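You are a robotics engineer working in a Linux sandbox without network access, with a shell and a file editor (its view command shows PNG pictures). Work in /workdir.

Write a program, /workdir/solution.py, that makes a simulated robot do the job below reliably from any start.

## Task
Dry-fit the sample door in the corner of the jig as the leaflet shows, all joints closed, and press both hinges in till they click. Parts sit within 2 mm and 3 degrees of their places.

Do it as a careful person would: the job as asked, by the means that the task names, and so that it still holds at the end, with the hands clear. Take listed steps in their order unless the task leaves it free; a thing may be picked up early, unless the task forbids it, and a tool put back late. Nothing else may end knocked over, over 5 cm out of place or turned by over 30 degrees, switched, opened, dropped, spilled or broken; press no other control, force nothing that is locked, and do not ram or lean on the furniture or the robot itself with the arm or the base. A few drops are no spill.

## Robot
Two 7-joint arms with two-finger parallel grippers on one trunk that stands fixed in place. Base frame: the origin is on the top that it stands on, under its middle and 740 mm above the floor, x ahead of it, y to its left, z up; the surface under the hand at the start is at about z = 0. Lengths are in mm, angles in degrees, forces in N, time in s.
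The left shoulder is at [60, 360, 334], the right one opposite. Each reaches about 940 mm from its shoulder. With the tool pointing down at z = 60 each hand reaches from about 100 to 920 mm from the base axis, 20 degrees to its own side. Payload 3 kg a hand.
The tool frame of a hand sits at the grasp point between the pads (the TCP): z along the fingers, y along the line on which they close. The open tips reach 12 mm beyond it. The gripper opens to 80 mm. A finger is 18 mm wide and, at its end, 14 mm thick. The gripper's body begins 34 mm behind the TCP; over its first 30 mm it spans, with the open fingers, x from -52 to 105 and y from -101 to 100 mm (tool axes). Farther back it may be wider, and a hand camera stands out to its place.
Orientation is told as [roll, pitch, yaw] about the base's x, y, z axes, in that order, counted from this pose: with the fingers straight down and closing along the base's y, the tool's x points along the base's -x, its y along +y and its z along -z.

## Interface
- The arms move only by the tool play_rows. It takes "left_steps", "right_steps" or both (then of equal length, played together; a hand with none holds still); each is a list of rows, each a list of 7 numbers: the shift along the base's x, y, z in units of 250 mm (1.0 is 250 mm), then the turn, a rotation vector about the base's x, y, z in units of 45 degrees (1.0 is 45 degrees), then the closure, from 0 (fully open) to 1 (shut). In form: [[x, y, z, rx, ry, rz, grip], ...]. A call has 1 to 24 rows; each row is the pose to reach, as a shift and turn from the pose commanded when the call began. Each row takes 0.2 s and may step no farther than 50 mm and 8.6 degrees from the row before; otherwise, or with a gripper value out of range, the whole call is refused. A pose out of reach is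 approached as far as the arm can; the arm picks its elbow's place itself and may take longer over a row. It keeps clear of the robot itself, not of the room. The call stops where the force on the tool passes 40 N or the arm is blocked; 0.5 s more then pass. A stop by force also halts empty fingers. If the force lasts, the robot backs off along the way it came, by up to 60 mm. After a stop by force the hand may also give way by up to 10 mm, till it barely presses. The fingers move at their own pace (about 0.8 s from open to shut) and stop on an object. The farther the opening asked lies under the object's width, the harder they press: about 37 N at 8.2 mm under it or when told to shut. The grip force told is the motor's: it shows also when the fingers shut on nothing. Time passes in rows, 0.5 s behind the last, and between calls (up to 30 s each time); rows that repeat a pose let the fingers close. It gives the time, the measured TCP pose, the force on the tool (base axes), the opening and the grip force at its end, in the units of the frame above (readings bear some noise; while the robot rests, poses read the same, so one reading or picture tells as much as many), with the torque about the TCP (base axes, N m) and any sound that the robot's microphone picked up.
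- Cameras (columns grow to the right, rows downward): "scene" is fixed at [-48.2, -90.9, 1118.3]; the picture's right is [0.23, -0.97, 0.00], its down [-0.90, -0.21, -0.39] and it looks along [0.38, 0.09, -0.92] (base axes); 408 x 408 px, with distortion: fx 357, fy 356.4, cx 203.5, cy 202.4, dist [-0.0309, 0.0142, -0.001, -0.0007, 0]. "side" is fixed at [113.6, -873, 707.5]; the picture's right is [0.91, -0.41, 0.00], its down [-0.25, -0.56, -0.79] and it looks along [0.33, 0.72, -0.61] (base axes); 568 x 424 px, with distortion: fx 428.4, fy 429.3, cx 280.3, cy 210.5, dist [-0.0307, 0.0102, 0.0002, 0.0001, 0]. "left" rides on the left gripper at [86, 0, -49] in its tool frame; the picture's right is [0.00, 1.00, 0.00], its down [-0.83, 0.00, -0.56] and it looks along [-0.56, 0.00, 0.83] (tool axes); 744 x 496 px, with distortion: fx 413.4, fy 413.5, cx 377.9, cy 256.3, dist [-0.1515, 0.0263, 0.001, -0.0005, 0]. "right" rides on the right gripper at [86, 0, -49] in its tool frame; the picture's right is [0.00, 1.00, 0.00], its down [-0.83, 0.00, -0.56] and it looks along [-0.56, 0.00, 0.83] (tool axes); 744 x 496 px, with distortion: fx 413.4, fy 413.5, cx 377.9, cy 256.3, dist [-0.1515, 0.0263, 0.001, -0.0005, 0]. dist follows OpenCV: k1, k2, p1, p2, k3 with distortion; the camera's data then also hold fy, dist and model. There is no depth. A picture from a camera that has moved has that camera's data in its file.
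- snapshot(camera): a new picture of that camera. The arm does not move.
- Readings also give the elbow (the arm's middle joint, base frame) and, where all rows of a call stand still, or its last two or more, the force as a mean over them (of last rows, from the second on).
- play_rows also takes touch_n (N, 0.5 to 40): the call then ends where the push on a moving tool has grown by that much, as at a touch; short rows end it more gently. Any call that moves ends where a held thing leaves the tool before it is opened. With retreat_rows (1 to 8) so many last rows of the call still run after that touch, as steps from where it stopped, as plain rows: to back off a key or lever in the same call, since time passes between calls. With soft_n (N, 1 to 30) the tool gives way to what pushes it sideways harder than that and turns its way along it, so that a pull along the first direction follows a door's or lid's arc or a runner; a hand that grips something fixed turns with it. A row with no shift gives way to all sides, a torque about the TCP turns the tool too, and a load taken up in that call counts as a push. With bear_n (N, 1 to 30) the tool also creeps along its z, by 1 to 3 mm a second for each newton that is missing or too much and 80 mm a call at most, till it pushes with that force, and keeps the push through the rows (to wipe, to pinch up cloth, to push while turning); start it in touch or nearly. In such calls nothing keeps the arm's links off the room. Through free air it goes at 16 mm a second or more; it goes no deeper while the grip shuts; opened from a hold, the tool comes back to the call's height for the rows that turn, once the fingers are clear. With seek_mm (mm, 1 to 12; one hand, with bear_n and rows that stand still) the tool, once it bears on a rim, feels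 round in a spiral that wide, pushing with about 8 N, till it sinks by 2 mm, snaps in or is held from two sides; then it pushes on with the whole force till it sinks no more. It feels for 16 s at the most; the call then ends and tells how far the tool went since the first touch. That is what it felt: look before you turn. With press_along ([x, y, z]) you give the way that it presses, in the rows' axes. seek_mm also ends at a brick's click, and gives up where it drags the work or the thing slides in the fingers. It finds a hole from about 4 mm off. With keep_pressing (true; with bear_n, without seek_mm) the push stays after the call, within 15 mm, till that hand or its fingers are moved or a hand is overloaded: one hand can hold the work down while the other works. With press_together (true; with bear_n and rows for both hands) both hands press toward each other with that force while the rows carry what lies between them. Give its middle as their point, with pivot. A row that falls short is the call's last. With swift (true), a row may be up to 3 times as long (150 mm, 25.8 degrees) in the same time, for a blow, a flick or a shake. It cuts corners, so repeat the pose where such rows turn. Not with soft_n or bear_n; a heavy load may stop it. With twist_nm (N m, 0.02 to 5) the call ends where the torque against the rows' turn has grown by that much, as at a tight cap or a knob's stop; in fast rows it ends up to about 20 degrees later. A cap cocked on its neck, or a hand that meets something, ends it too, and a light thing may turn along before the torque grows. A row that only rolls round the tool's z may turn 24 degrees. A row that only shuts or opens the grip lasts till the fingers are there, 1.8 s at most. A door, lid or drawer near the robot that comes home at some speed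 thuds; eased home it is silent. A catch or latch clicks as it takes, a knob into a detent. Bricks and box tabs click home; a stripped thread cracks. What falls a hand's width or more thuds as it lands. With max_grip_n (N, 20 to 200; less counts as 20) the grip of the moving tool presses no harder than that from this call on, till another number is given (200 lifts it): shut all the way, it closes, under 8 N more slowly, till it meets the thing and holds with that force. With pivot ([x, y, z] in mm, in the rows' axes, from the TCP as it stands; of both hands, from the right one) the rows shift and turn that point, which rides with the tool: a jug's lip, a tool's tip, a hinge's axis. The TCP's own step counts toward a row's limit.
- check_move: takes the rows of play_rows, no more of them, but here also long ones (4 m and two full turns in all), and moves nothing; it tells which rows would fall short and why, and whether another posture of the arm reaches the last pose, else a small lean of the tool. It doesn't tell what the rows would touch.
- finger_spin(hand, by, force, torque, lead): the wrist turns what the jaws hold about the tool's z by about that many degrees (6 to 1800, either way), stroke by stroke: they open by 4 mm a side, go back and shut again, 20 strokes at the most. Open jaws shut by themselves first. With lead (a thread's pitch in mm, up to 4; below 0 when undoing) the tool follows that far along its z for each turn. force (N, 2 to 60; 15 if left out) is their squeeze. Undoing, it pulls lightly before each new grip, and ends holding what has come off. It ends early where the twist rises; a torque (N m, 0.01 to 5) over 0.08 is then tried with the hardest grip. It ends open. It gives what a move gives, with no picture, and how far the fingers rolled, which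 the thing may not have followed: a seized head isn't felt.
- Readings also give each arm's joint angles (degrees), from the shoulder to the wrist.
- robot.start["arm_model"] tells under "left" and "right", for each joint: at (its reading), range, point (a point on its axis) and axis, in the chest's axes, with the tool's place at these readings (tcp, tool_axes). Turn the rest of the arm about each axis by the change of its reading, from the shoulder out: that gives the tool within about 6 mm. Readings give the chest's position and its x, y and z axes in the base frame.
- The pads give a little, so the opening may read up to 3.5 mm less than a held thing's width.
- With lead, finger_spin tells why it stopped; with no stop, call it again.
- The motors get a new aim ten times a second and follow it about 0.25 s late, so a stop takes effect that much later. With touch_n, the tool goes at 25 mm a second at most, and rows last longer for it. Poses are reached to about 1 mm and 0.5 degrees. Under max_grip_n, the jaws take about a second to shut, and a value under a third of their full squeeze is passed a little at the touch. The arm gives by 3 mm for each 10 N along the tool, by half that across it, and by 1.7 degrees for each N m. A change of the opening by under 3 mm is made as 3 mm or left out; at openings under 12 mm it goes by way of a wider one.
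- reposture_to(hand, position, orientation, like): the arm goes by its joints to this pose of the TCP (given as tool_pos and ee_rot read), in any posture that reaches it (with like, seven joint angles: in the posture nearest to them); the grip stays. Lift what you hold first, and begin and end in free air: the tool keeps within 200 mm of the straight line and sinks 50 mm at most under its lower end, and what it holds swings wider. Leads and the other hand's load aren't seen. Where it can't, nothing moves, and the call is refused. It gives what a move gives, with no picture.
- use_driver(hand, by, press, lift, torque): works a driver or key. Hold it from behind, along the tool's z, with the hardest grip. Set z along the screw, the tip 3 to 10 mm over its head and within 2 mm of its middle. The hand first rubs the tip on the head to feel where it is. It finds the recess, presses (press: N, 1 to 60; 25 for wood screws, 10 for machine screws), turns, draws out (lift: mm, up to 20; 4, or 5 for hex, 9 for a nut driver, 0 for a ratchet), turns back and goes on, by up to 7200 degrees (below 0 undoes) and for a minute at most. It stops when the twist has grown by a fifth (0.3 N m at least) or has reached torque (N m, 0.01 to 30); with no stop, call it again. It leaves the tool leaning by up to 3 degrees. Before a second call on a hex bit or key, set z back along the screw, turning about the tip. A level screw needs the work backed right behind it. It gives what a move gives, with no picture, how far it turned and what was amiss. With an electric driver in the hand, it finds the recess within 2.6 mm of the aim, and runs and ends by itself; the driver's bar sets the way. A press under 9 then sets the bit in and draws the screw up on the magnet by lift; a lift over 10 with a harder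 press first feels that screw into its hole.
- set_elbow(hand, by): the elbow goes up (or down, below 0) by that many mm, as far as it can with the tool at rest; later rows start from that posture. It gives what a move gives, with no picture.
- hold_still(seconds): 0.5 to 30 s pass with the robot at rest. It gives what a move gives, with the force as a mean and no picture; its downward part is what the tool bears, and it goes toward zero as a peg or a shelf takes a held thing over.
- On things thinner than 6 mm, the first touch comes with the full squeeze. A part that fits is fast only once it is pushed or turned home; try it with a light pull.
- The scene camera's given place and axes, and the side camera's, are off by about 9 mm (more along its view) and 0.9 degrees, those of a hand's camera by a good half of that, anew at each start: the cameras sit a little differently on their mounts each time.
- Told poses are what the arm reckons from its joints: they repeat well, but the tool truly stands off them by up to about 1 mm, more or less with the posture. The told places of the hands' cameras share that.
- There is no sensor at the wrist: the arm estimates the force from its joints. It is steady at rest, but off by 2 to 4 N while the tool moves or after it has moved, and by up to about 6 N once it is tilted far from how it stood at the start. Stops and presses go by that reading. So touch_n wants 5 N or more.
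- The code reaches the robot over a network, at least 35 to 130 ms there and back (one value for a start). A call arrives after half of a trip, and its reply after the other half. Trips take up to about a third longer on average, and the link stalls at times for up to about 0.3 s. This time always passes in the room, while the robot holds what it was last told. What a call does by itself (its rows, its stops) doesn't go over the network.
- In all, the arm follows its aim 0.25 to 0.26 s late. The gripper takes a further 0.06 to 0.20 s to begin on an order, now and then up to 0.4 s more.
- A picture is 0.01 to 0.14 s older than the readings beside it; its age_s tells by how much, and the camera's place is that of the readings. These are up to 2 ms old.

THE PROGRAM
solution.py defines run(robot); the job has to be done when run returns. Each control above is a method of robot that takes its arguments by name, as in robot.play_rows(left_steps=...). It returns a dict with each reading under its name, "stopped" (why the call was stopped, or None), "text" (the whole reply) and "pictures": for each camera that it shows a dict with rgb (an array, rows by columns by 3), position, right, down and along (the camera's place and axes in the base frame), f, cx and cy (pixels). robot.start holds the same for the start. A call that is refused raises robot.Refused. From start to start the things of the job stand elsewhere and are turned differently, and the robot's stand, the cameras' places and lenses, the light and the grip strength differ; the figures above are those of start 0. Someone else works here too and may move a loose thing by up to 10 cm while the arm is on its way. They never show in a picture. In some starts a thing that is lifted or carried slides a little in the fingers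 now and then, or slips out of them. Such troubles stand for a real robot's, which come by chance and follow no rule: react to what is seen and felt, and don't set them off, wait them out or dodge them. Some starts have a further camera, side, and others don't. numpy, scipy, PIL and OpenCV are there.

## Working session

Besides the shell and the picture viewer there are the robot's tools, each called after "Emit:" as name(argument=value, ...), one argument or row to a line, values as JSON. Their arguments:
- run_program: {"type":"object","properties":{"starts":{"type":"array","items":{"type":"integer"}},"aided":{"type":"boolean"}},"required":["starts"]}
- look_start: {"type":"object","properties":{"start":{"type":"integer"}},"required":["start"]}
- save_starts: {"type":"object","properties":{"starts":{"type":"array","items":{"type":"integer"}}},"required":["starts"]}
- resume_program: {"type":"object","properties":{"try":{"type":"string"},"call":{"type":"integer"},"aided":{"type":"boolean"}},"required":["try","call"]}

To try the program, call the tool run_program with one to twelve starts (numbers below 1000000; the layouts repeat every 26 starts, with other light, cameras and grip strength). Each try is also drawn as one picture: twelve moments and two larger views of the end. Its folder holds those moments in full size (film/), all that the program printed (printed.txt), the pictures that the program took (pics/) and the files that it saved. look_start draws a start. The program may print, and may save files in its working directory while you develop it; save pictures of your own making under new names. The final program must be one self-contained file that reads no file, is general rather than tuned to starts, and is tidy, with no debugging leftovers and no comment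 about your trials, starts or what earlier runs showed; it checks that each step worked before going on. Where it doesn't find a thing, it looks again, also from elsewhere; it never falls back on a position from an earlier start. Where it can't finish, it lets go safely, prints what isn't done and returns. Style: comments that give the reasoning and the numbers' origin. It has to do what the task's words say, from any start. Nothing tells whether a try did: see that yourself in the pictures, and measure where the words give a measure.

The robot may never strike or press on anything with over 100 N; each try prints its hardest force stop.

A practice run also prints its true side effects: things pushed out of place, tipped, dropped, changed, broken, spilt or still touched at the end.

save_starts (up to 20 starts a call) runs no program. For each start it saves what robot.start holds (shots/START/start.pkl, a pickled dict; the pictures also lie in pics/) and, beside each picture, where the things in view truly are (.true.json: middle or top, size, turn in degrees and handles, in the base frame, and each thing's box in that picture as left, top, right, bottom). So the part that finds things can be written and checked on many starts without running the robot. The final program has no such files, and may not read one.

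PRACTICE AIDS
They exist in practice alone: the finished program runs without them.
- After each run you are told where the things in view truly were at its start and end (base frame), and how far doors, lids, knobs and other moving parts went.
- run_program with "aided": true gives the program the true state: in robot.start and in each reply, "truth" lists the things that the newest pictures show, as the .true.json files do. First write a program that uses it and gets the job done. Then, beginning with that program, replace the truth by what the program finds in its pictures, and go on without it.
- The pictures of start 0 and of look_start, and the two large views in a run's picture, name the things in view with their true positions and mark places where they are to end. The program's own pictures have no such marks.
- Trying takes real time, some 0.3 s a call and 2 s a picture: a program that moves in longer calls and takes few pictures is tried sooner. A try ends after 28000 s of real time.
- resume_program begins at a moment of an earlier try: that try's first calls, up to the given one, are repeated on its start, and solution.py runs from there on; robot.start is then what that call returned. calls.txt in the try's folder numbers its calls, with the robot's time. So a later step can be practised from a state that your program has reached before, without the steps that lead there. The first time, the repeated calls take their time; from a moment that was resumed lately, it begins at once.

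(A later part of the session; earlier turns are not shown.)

```bash
cd /workdir && ls dev && wc -l dev/p*.py && cat dev/build.sh && diff dev/old38/p4_shop.py dev/p4_shop.py; diff dev/old38/p3_things.py dev/p3_things.py; diff dev/old38/p2_vision.py dev/p2_vision.py; diff dev/old38/p5_job.py dev/p5_job.py
```

```text
build.sh
calib0.py
dbg.py
dry.py
drylib.py
ed.py
explib.py
he0_left.npy
he0_right.npy
kin0.py
kin1.py
mkres.py
mont.py
mz.py
off.py
off2.py
old16
old20
old22
old30
old32
old38
p0_head.py
p1_motion.py
p2_vision.py
p3_things.py
p4_shop.py
p5_job.py
sum.sh
truth.py
    17 dev/p0_head.py
   465 dev/p1_motion.py
   348 dev/p2_vision.py
    98 dev/p3_things.py
   421 dev/p4_shop.py
   658 dev/p5_job.py
  2007 total
#!/bin/bash
# usage: build.sh [extra files...]
cd /workdir/dev; cat p[0-9]_*.py "$@" > ../solution.py; python3 -m py_compile ../solution.py && wc -l ../solution.py
13a14
> LEANS = vec(*itertools.product(*[np.sinh(np.linspace(-2.4, 2.4, 21)) * 4.6] * 2, [0]))     # finer near level
243,257c244,262
<     def footing(self, kind, pose, floor, things):
<         """How well the jig and `things` would hold a part at the height `floor`: 1 if it lies squarely
<         on them, less if it would lean, 0 if it would float. One picture alone does not tell a near
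<         thing from a far one well."""
<         points = pose([kind.middle + (x * kind.length, 0, z * kind.thick) for x in np.linspace(-0.4, 0.4, 17)
<                        for z in ((0,) if kind is not HINGE or pose.R[2, 2] > 0.9 else (-0.35, 0.4))])
<         tops = [(body, body.top) for body in JIG_BODIES]
<         tops += [(thing, thing.pose.p[2]) for thing in things if thing.kind is not HINGE]
<         under = np.max([top * (body.distance(points * (1, 1, 0) + UP * (top - 1)) < 0) for body, top in tops], 0)
<         under = np.maximum(under, kind.laid_out_on * (floor > 0))
<         bears = np.abs(under - floor) < 3
<         if bears.any() and under.max() < floor + 3:
<             if np.linalg.norm((points[bears].mean(0) - points.mean(0))[:2]) < 0.15 * kind.length:
<                 return 1.0
<         return 0.6 * (under.min() - 3 < floor < under.max() + 3)
---
>     def settle(self, kind, pose, things, table):
>         """How a part would lie if it were let down at `pose` onto the jig and `things`: in the lean of
>         up to 25 degrees that puts its centre clearly lowest. It is not borne by what it overlaps
>         by no more than the pose's error or, among boards, the depth of a joint."""
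>         centre, error = pose(kind.centre), 1.5 + kind.length / 100
>         spins = Rotation.from_rotvec(LEANS @ turn(2, pose.yaw).T, degrees=True).as_matrix()
>         points = centre + (pose(kind.skin) - centre) @ spins.transpose(0, 2, 1)
>         under = np.full(points.shape[:2], table)
>         supports = [(Pose.flat(0, 0, 0, 0), body, error) for body in JIG_BODIES]
>         supports += [(thing.pose, thing.kind.body, error + 10 * (kind is not HINGE))
>                      for thing in things if thing.kind is not HINGE]
>         for place, body, overlap in supports:
>             if body.beside(place.inverse()(centre)) < kind.length * 0.9:
>                 over = body.beside(place.inverse()(points)) < -overlap
>                 under = np.maximum(under, over * (place.p[2] + body.top))
>         lifts = (under - points[..., 2]).max(1)
>         best = (lifts + np.linalg.norm(LEANS, axis=1) * kind.length / 1500).argmin()
>         axes = spins[best] @ pose.R
>         return Pose(centre + UP * lifts[best] - axes @ kind.centre, axes)
261c266,267
<         leaving out the places of the things `known`."""
---
>         leaving out the places of the things `known`. One picture does not tell a near thing from a
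>         far one well, so a match counts only at about the height at which the thing would rest."""
265,267c271,273
<             for score, pose in plan.search(kind.shape, rest.shifted(UP * floor), yaws, 8):
<                 footing = self.footing(kind, pose, floor, known)
<                 if score < 0.2 or not footing:
---
>             for score, match in plan.search(kind.shape, rest.shifted(UP * floor), yaws, 8):
>                 pose = self.settle(kind, match, known, kind.laid_out_on * (floor > 0))
>                 if score < 0.2 or abs(pose(kind.centre) - match(kind.centre))[2] > 6.5:
272c278
<                     fit = best_fit(kind.shape, around(pose, 2, 2), [view], covers=covers, reaches=(4, 3, 2))
---
>                     fit = best_fit(kind.shape, around(pose, 3, 3), [view], covers=covers, reaches=(4, 3, 2))
275c281
<                 found.append((score * footing * fit.worth, fit.pose))
---
>                 found.append((score * fit.worth, fit.pose))
365c371,373
<             plan = Plan([view], np.maximum(AREA[0], (x - 300, y - 340)), np.minimum(AREA[1], (x + 300, y + 340)), 2.5)
---
>             # On the door's white paint, a hinge shows only by thin lines.
>             plan = Plan([view], np.maximum(AREA[0], (x - 300, y - 340)), np.minimum(AREA[1], (x + 300, y + 340)),
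>                         1.5 if kind is HINGE else 2.5)
26,27c26,27
<     """A kind of part: its shape, its bounding box, some points at its core that no joint reaches,
<     and the ways it may rest on a level face."""
---
>     """A kind of part: its shape, its bounding box, some points at its core that no joint reaches
>     (their mean is its centre of mass), and the ways it may rest on a level face."""
35a36,37
>         self.skin = np.vstack([body.edges(self.length / 25, "tb", True)[:, :3] for body in shape.bodies])
>         self.centre = np.mean(core, 0)
39,40c41
<         return min(pose(np.c_[body.outline, np.full(len(body.outline), z)])[:, 2].min()
<                    for body in self.shape.bodies for z in (body.bottom, body.top))
---
>         return pose(self.skin)[:, 2].min()
91c92
< HINGE = Kind("hinge", HINGE_SHAPE, (-32, -17.4, -CUP_DEPTH), (32, 19, ARM_TOP), [(0, ARM_MIDDLE, 30)],
---
> HINGE = Kind("hinge", HINGE_SHAPE, (-32, -17.4, -CUP_DEPTH), (32, 19, ARM_TOP), [(0, 6, 20)],
115a116,119
>     def beside(self, points):
>         """The distance from its outline, seen along z."""
>         return (points @ self.sides.T - self.offsets[:-2]).max(-1)
> 
```

```bash
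cd /workdir && cat dev/p0_head.py dev/p1_motion.py
```

```text
import itertools
import math

import cv2
import numpy as np
from scipy.ndimage import map_coordinates
from scipy.optimize import least_squares
from scipy.spatial.transform import Rotation


class Trouble(Exception):
    """A step did not go as planned; whoever catches it looks again or gives up."""


class OutOfReach(Trouble):
    """No arm has a posture for what was asked; nothing has moved."""


# ---------------------------------------------------------------------------------------------
# Rotations
# ---------------------------------------------------------------------------------------------

def turn(axis, degrees):
    """Rotation matrix (or a stack of them) about x, y or z (0, 1, 2)."""
    cos, sin = np.cos(np.radians(degrees)), np.sin(np.radians(degrees))
    i, j = (axis + 1) % 3, (axis + 2) % 3
    out = np.zeros(np.shape(degrees) + (3, 3))
    out[..., axis, axis] = 1
    out[..., i, i] = out[..., j, j] = cos
    out[..., j, i], out[..., i, j] = sin, -sin
    return out


def apply(rot, vec):
    return np.einsum("...ij,...j->...i", rot, vec)


def vec(*values):
    return np.array(values, float)


def wrap(degrees, period=360.0):
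    return (degrees + period / 2) % period - period / 2


UP = vec(0, 0, 1)
TOOL_DOWN = np.diag([-1.0, 1.0, -1.0])      # the tool's axes at roll = pitch = yaw = 0


def tool_axes(yaw, pitch=0.0, roll=0.0):
    """The fingers close across the heading `yaw` and the camera looks along it. A positive
    pitch leans the wrist forward along the heading."""
    return turn(2, yaw) @ turn(1, pitch) @ turn(0, roll) @ TOOL_DOWN


def tool_angles(axes):
    """Roll, pitch and yaw of a tool's axes."""
    return Rotation.from_matrix(axes @ TOOL_DOWN).as_euler("xyz", degrees=True)


class Pose:
    """A rigid placement: origin `p` and axes `R` (columns) in a parent frame."""

    def __init__(self, p, R):
        self.p, self.R = np.array(p, float), np.array(R, float)

    @staticmethod
    def flat(x, y, z, yaw):
        return Pose((x, y, z), turn(2, yaw))

    def __call__(self, points):
        return np.asarray(points, float) @ self.R.T + self.p

    def __mul__(self, other):
        return Pose(self(other.p), self.R @ other.R)

    def inverse(self):
        return Pose(-self.R.T @ self.p, self.R.T)

    def shifted(self, by):
        return Pose(self.p + by, self.R)

    @property
    def yaw(self):
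        return math.degrees(math.atan2(self.R[1, 0], self.R[0, 0]))


def above(pose, height):
    return pose.shifted(UP * height)


# ---------------------------------------------------------------------------------------------
# Arms
# ---------------------------------------------------------------------------------------------

# Link vectors with all joints at zero (arm straight up), worked out from robot.start["arm_model"]:
# shoulder to elbow, elbow to wrist, wrist to TCP. The joints turn about z, y, z, y, z, y, z.
UPPER_ARM, FOREARM, HAND = vec(82.5, 0, 316), vec(-82.5, 0, 384), vec(-88, 0, 207)
TIP = 12.0                                  # the finger tips lie this far beyond the TCP
FINGER_WIDTH, FINGER_THICK = 18.0, 14.0
FULL_GAP = 80.0
FINGER_TIPS = vec(*[(0, y, TIP) for y in range(-54, 55, 27)])      # at any opening

# Balls that cover an arm: (link, x, y, z, radius). Links 0 to 3 count from the shoulder, 4 from
# the elbow, 5 from the wrist, 7 from the TCP. The hand's come from the robot's description.
BALLS = np.array([
    (0, 0, 0, -270, 80), (0, -70, 0, -270, 80), (0, 0, 0, -180, 60), (0, 0, 0, -110, 60),
    (1, 0, 62, 0, 72), (1, 0, -62, 0, 72), (1, 0, 0, 0, 60), (2, 0, 0, 90, 60),
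    (2, 0, 0, 160, 58), (2, 0, 0, 230, 58), (3, 82, 55, 316, 58), (3, 82, -55, 316, 58),
    (4, -82, 0, 100, 58), (4, -82, 0, 170, 56), (5, 0, 70, -130, 35), (5, 0, -70, -130, 35),
    (5, 0, 70, -70, 40), (5, 0, -70, -70, 40), (5, 0, 60, 0, 52), (5, 0, -60, 0, 52),
    (7, 0, 0, -235, 48), (7, 0, 0, -185, 48), (7, 0, 0, -130, 50), (7, 0, 70, -66, 33),
    (7, 0, -70, -66, 33), (7, 0, 25, -66, 33), (7, 0, -25, -66, 33), (7, 86, 0, -52, 24),
    (7, 55, 0, -85, 18), (7, -32, 0, -60, 24), (7, -48, -48, -135, 30), (7, 0, 95, -115, 12),
    (7, 0, 46, -14, 12), (7, 0, -46, -14, 12)], float)
BALL_LINK, BALL_AT, BALL_RADIUS = BALLS[:, 0].astype(int), BALLS[:, 1:4], BALLS[:, 4]
FINGER_BALLS = 2                            # the last two: they are meant to come near things
OWN_MARGIN = 34.0                           # the robot refuses a posture with less between the balls
# The camera post stands on the base's origin, with a thicker foot.
POST = np.array([(10, 0, 60, 75)] + [(0, 0, z, 40) for z in range(150, 900, 60)], float)

# The outer parts lie only some 30 mm from the table's edges; this is 100 mm in (jig's frame).
WELL_INSIDE = vec(-140, -240), vec(400, 700)


def with_tips(load):
    return FINGER_TIPS if load is None else np.vstack([load, FINGER_TIPS])


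class Room:
    """What the arms have to keep off. The robot avoids only itself."""

    def __init__(self):
        self.solids = {}                    # name: convex body as (outward normals, offsets)

    def set_box(self, name, pose, low, high, cuts=()):
        """A box in the frame `pose`, less the half spaces `cuts` (normal, point on the plane)."""
        faces = [(-axis, low) for axis in np.eye(3)] + [(axis, high) for axis in np.eye(3)]
        faces += list(cuts)
        normals = np.array([pose.R @ n / np.linalg.norm(n) for n, _ in faces])
        self.solids[name] = normals, (normals * pose([at for _, at in faces])).sum(1)

    def distance(self, points, passing):
        """The solid named "target" is what the hand goes for or holds: it counts only for an empty
        hand in `passing`."""
        out = np.full(points.shape[:-1], 500.0)
        for name, (normals, offsets) in self.solids.items():
            if passing or name != "target":
                out = np.minimum(out, (points @ normals.T - offsets).max(-1))
        return out


class Arm:
    """One arm. Long moves go through planned joint postures, since many parts lie so near a
    shoulder that only a folded wrist reaches them; short ones are straight rows. Poses count in
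    `frame`, which is the base's until the arm has seen the jig and the jig's from then on."""

    def __init__(self, robot, name, room):
        self.robot, self.name, self.room = robot, name, room
        self.side = 1 if name == "left" else -1
        self.shoulder = vec(60, 360 * self.side, 334)
        self.signs = vec(-self.side, 1, -self.side, 1, -self.side, 1, -self.side)
        self.low, self.high = np.array(robot.start["arm_model"][name]["range"], float).T
        self.other = None
        self.shunned = np.zeros((0, 7))     # postures that the robot has refused to go to
        self.frame = Pose.flat(0, 0, 0, 0)
        self.mount = np.zeros(6)            # the hand camera's error of seat, see View
        self.clicked = False
        self.read(robot.start)
        self.aim = self.pose
        self.parked = self.joints           # where this arm waits while the other one moves
        self.closure = float(np.clip(1 - self.gap / FULL_GAP, 0, 1))

    def read(self, reply):
        roll, pitch, yaw = reply[self.name + "_ee_rot"]
        self.pose = self.frame.inverse() * Pose(reply[self.name + "_tool_pos"], tool_axes(yaw, pitch, roll))
        self.joints = np.array(reply[self.name + "_joint angles"], float)
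        self.force = np.array(reply[self.name + "_ft_force"], float) @ self.frame.R
        self.gap = reply[self.name + "_finger_gap"]
        self.clicked |= any(sound in str(reply.get("heard")) for sound in ("snap", "click"))
        self.reply = reply

    def shift_frame(self, to):
        self.frame, self.aim = self.frame * to, to.inverse() * self.aim
        self.read(self.reply)

    # -- kinematics ---------------------------------------------------------------------------

    def frames(self, joints):
        """Axes and origins of the links 0 to 7 for a stack of postures."""
        angles = joints * self.signs
        axes = [np.broadcast_to(np.eye(3), joints.shape[:-1] + (3, 3))]
        for j in range(7):
            axes.append(axes[-1] @ turn(1 if j % 2 else 2, angles[..., j]))
        shoulder = self.shoulder + 0 * joints[..., :3]
        elbow = shoulder + axes[3] @ UPPER_ARM
        wrist = elbow + axes[4] @ FOREARM
        origins = [shoulder] * 4 + [elbow, wrist, wrist, wrist + axes[6] @ HAND]
        return np.stack(axes, -3), np.stack(origins, -2)

    def tool_at(self, joints):
        axes, origins = self.frames(joints)
        return Pose(origins[7], axes[7])

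    def balls(self, joints):
        axes, origins = self.frames(joints)
        return origins[..., BALL_LINK, :] + apply(axes[..., BALL_LINK, :, :], BALL_AT)

    def obstacles(self):
        """Balls (x, y, z, radius) round the post and the other arm, from which the robot wants more room."""
        return np.vstack([POST, np.c_[self.other.balls(self.other.parked), BALL_RADIUS + 25]])

    def agility(self, joints):
        """The tool's speed (m or rad) in its slowest direction, for a radian of the joints. The robot
        finds no way to a posture with less than about 0.1."""
        axes, origins = self.frames(joints)
        spins = np.stack([axes[:, j + 1, :, 1 if j % 2 else 2] for j in range(7)], 1)
        shifts = np.cross(spins, origins[:, 7:] - origins[:, 1:]) / 1000
        return np.linalg.svd(np.dstack([shifts, spins]), compute_uv=False)[:, -1]

    def postures(self, pose):
        """All postures that give a pose, NaN where there is none. The last joint is stepped
        through its range; it fixes the wrist point, and the rest follows in closed form, with
        two choices at the wrist and two at the shoulder. A row keeps its meaning between poses."""
        pose = self.frame * pose
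        q7 = np.arange(self.low[6] + 4, self.high[6] - 3, 4.0) * self.signs[6]
        axes6 = pose.R @ turn(2, -q7)
        reach = pose.p - axes6 @ HAND - self.shoulder
        upper, fore = np.linalg.norm(UPPER_ARM), np.linalg.norm(FOREARM)
        kink = math.asin(UPPER_ARM[0] / upper) - math.asin(FOREARM[0] / fore)
        found = []
        with np.errstate(invalid="ignore", divide="ignore"):
            q4 = np.degrees(kink + np.arccos(((reach ** 2).sum(1) - upper ** 2 - fore ** 2)
                                             / (2 * upper * fore)))
            in4 = turn(1, -q4) @ UPPER_ARM + FOREARM
            in6 = apply(axes6.transpose(0, 2, 1), reach)
            spread = np.arccos(in4[:, 2] / np.hypot(in6[:, 0], in6[:, 2]))
            for wrist in (1, -1):
                q6 = wrap(np.degrees(np.arctan2(-in6[:, 0], in6[:, 2]) + wrist * spread) - 90) + 90
                in5 = apply(turn(1, q6), in6)
                q5 = np.degrees(np.arctan2(-in5[:, 1] / in4[:, 0], in5[:, 0] / in4[:, 0]))
                m = axes6 @ turn(1, -q6) @ turn(2, -q5) @ turn(1, -q4)
                for s in (1, -1):
                    first = np.c_[np.arctan2(s * m[:, 1, 2], s * m[:, 0, 2]),
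                                  s * np.arccos(m[:, 2, 2]),
                                  np.arctan2(s * m[:, 2, 1], -s * m[:, 2, 0])]
                    found.append(np.c_[np.degrees(first), q4, q5, q6, q7] * self.signs)
        return np.vstack(found)

    def clearances(self, joints, passing=False):
        """Distance to spare from the robot's own parts, and from the table and the room's solids."""
        balls = self.balls(joints)
        near, far, moving = BALL_LINK <= 2, BALL_LINK >= 5, BALL_LINK >= 2
        own = np.linalg.norm(balls[:, near, None] - balls[:, None, far], axis=-1)
        own = (own - BALL_RADIUS[near, None] - BALL_RADIUS[far]).min((1, 2))
        fixed = self.obstacles()
        rest = np.linalg.norm(balls[:, moving, None] - fixed[:, :3], axis=-1)
        rest = (rest - BALL_RADIUS[moving, None] - fixed[:, 3]).min((1, 2))
        room = self.room.distance(balls[:, moving], passing) - BALL_RADIUS[moving]
        table = (balls[:, moving, 2] - BALL_RADIUS[moving])[:, :-FINGER_BALLS]
        return np.minimum(own, rest + 10) - OWN_MARGIN, np.minimum(room.min(1), table.min(1))

    def strain(self, joints):
        """How awkward postures are: near a joint's end, a collision or a dead point; inf if impossible."""
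        margin = np.minimum(joints - self.low, self.high - joints).min(1)
        out = np.full(len(joints), np.inf)
        ok = margin > 2.5
        if ok.any():
            own, room = self.clearances(joints[ok])
            cost = (np.maximum(0, 1 - margin[ok] / 16) ** 2 * 12 + np.maximum(0, 5 - margin[ok]) * 3
                    + np.maximum(0, 1 - own / 25) ** 2 * 12
                    + np.maximum(0, 1 - room / 25) ** 2 * 10
                    + np.maximum(0, 1 - self.agility(joints[ok]) / 0.15) ** 2 * 15
                    + (np.abs(joints[ok, None] - self.shunned).max(2) < 15).sum(1) * 8)
            out[ok] = np.where((own > -5) & (room > 3), cost, np.inf)
        return out

    def choices(self, poses):
        """Postures for the first of some nearby poses from which rows reach the others too,
        as (costs, postures), best first."""
        stack = np.stack([self.postures(pose) for pose in poses])
        swing = np.abs(stack - stack[0]).max((0, 2))
        inside = ((stack > self.low) & (stack < self.high)).all((0, 2)) & (swing < 70)
        if not inside.any():
            return np.zeros(0), np.zeros((0, 7))
        stack, swing = stack[:, inside], swing[inside]
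        first = stack[0]
        cost = np.max([self.strain(joints) for joints in stack], 0)
        # An upright elbow and an unfolded wrist leave rows the most freedom.
        cost += (first[:, 2] / 70) ** 2 + (first[:, 4] / 110) ** 2 + (swing / 50) ** 2
        cost += np.abs(first - self.joints).max(1) / 200
        order = np.argsort(cost)[:np.isfinite(cost).sum()]
        return cost[order], first[order]

    def cost(self, poses):
        costs, _ = self.choices(poses)
        return costs[0] if len(costs) else np.inf

    # -- long moves ---------------------------------------------------------------------------

    def leg_costs(self, starts, ends, floor, load, steps=14):
        """Costs of straight joint moves. Finger tips and `load` (points in tool axes, or None) stay
        above `floor`. A load is best kept low and well inside the table's edges, in case it slips."""
        share = np.linspace(0, 1, steps)[None, :, None]
        joints = (starts[:, None] * (1 - share) + ends[:, None] * share).reshape(-1, 7)
        own, room = self.clearances(joints, load is None)
        axes, origins = self.frames(joints)
        points = origins[:, 7, None] + with_tips(load) @ axes[:, 7].transpose(0, 2, 1)
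        height, risk = points[..., 2].min(1), np.zeros(len(joints))
        room = np.minimum(room, self.room.distance(points, load is None).min(1))
        if load is not None:
            # The arm's own foot gets 18 mm extra, for a rail's tenons and for the path's own play.
            foot = np.c_[self.balls(self.joints), BALL_RADIUS + 18][BALL_LINK == 0]
            fixed = np.vstack([self.obstacles(), foot])
            apart = np.linalg.norm(points[:, :, None] - fixed[:, :3], axis=-1) - fixed[:, 3]
            room = np.minimum(room, apart.min((1, 2)))
            place = self.frame.inverse()(origins[:, 7])[:, :2]
            risk = height / 60 + np.abs(place - np.clip(place, *WELL_INSIDE)).sum(1) / 20
        own, room, height, risk = (v.reshape(len(starts), steps) for v in (own, room, height, risk))
        risk += np.maximum(0, 1 - own / 20) ** 2 * 8 + np.maximum(0, 1 - room / 30) ** 2 * 12
        # The balls are generous, so a move may begin inside one; it must not get any deeper.
        free = ((own.min(1) >= np.minimum(0, own[:, [0, -1]].min(1)) - 2)
                & (room.min(1) >= np.minimum(2, room[:, 0])) & (height.min(1) >= floor))
        return np.where(free, np.abs(ends - starts).max(1) / 100 + risk.mean(1), np.inf)

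    def route(self, goal, floor, load, tries):
        """Postures to pass on the way to `goal`: none, or up to two drawn at random."""
        start = self.joints
        direct = self.leg_costs(start[None], goal[None], floor, load, 40)[0]
        rng = np.random.default_rng(tries)
        if tries == 0 and np.isfinite(direct) and load is None:
            return [goal]
        best, way = (direct if tries == 0 else np.inf), [goal]
        for scatter in (8, 20, 40):
            share = rng.uniform(0, 1, (160, 1))
            vias = start + share * (goal - start) + rng.normal(0, scatter, (160, 7))
            vias = np.clip(vias, self.low + 5, self.high - 5)
            out = self.leg_costs(np.tile(start, (160, 1)), vias, floor, load) + self.strain(vias)
            back = self.leg_costs(vias, np.tile(goal, (160, 1)), floor, load) + self.strain(vias)
            options = [((out[i] + back[i]) * 0.7, [vias[i]]) for i in range(160)]
            if not np.isfinite(out + back).any():
                pairs = list(itertools.product(np.argsort(out)[:12], np.argsort(back)[:12]))
                middle = self.leg_costs(*(vias[list(k)] for k in zip(*pairs)), floor, load)
                options = [(out[i] + m + back[j], [vias[i], vias[j]])
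                           for (i, j), m in zip(pairs, middle)]
            for cost, stops in sorted(options, key=lambda option: option[0])[:5]:
                chain = np.array([start, *stops, goal])
                if cost < best and np.isfinite(self.leg_costs(chain[:-1], chain[1:], floor, load, 40)).all():
                    best, way = cost, stops + [goal]
            if np.isfinite(best):
                return way
        return None

    def easiest_chain(self, layers):
        """One posture from each of a series of `choices`, with small steps between them, as
        (cost, postures). The ends count in full, those passed on the way by a fifth."""
        if not all(len(costs) for costs, _ in layers):
            return np.inf, None
        total, trail = layers[0][0], []
        for (_, before), (costs, postures) in zip(layers, layers[1:]):
            through = total[:, None] + (np.abs(before[:, None] - postures).max(2) / 40) ** 3
            trail.append(through.argmin(0))
            total = through.min(0) + costs * (1 if len(trail) == len(layers) - 1 else 0.2)
        picks = [total.argmin()]
        for back in trail[::-1]:
            picks.append(back[picks[-1]])
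        return total.min(), np.array([postures[k] for (_, postures), k in zip(layers, picks[::-1])])

    def glide(self, start, end, first, last, floor, load):
        """Postures that take a load from one pose to another just above `floor`, and what that costs
        beyond the best of `first` and `last`, the choices at the two ends. The way is straight, or
        bows toward the table's middle, upward or round the leaflet. The hand turns either way round,
        mostly in mid-course."""
        best = np.inf, None
        if not (len(first[0]) and len(last[0])):
            return best
        angles, change = tool_angles(start.R), wrap(tool_angles(end.R) - tool_angles(start.R))
        spins = [change] + [change - UP * 360 * np.sign(change[2])] * int(abs(change[2]) > 90)
        ways = np.sign([sum(WELL_INSIDE)[0] - start.p[0] - end.p[0], start.p[1] - end.p[1], 1])
        bows = vec((0, 0, 0), (130, 0, 0), (65, 0, 110), (260, 0, 0), (150, 460, 0)) * ways
        for bow, spin in itertools.product(bows, spins):
            count = math.ceil(max(np.linalg.norm([end.p - start.p, bow]) / 75, np.abs(spin).max() / 20))
            layers = [first]
            for share in np.arange(1, count) / count:
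                pose = Pose(start.p + (end.p - start.p) * share + 2 * bow * share * (1 - share),
                            tool_axes(*(angles + spin * share ** 2 * (3 - 2 * share))[::-1]))
                layers.append(self.choices([above(pose, max(0, floor + 14 - pose(load)[:, 2].min()))]))
                if not len(layers[-1][0]):
                    break
            cost, chain = self.easiest_chain(layers + [last])
            cost -= first[0][0] + last[0][0]
            if cost < best[0]:
                # Between two postures the load sags a little.
                cost += self.leg_costs(chain[:-1], chain[1:], floor - 4, load).mean()
                best = min(best, (cost, chain), key=lambda pair: pair[0])
            if best[0] < 5:
                break
        return best

    def follow(self, way, floor, load):
        """Go through some postures; False if the robot refuses. The path is sent in short pieces,
        so that the robot has no room to choose a way of its own. One that it refuses is left out
        if the way to the next is free."""
        stops, refused = [self.joints], False
        for stop in way:
            stops += list(np.linspace(stops[-1], stop, 2 + int(np.abs(stop - stops[-1]).max() / 50))[1:])
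        for stop in stops[1:]:
            if refused and np.isinf(self.leg_costs(self.joints[None], stop[None], floor, load, 40)[0]):
                break
            try:
                self.reposture(stop)
                refused = False
            except self.robot.Refused:
                self.shunned, refused = np.vstack([self.shunned, stop]), True
        return not refused

    def travel(self, poses, floor=45.0, load=None, like=None):
        """Go to the first of `poses`, in a posture that suits the others too, or else in `like`."""
        for tries in range(5):
            goals = self.choices(poses)[1] if like is None or tries > 1 else [like]
            if not len(goals):
                break
            lowest = min(floor, *(pose(with_tips(load))[:, 2].min() - 3 for pose in (self.pose, poses[0])))
            way = self.route(goals[0], lowest, load, tries)
            if way and self.follow(way, lowest, load):
                return
            if not way and tries:
                self.shunned = np.vstack([self.shunned, goals[0]])
        raise Trouble(f"the {self.name} arm finds no way to {poses[0].p.round()}")

    def reposture(self, joints):
        pose = self.tool_at(joints)
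        reply = self.robot.reposture_to(hand=self.name, position=pose.p.tolist(),
                                        orientation=tool_angles(pose.R).tolist(), like=joints.tolist())
        self.read(reply)
        self.aim = self.pose if reply["stopped"] else self.frame.inverse() * pose
        if reply["stopped"]:
            raise Trouble(f"the {self.name} arm was stopped: {reply['stopped']}")

    # -- short moves --------------------------------------------------------------------------

    def play(self, rows, **options):
        rows = [(np.reshape(row, (2, 3)) @ self.frame.R.T).ravel().tolist() + [self.closure] for row in rows]
        try:
            self.read(self.robot.play_rows(**{self.name + "_steps": rows}, **options))
        except self.robot.Refused as refusal:
            return f"refused: {refusal}"
        return self.reply["stopped"]

    def move(self, goal, step=20.0, settle=0, **options):
        """A straight move, `step` mm a row, then `settle` rows at rest. Returns why it was
        stopped, or None."""
        while True:
            shift = goal.p - self.aim.p
            twist = Rotation.from_matrix(goal.R @ self.aim.R.T).as_rotvec(degrees=True)
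            total = max(1, math.ceil(max(np.linalg.norm(shift) / step, np.linalg.norm(twist) / 6)))
            count = min(total, 24 - settle)
            rows = [np.r_[shift / 250, twist / 45] * k / total for k in range(1, count + 1)]
            stopped = self.play(rows + [rows[-1]] * (settle if count == total else 0), **options)
            share = count / total
            if stopped:                     # the commanded pose is then as far on as the tool got
                share = (self.pose.p - self.aim.p) @ shift / max(shift @ shift, 1e-6)
            part = Rotation.from_rotvec(twist * np.clip(share, 0, 1), degrees=True).as_matrix()
            self.aim = Pose(self.aim.p + shift * share, part @ self.aim.R)
            if not stopped and "short" in self.reply["text"]:
                stopped = "out of reach"
            if stopped and "row's line" not in stopped:
                self.aim = self.pose
            if stopped or count == total:
                return stopped

    def go(self, goal, step=20.0, **options):
        """A straight move through what should be free air."""
        stopped = self.move(goal, step, **options)
        if stopped:
            raise Trouble(f"the {self.name} hand was stopped near {self.pose.p.round()}: {stopped}")

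    def set_gap(self, gap, **options):
        self.closure = float(np.clip(1 - gap / FULL_GAP, 0, 1))
        if self.play([np.zeros(6)] * 2, **options):
            self.aim = self.pose
```

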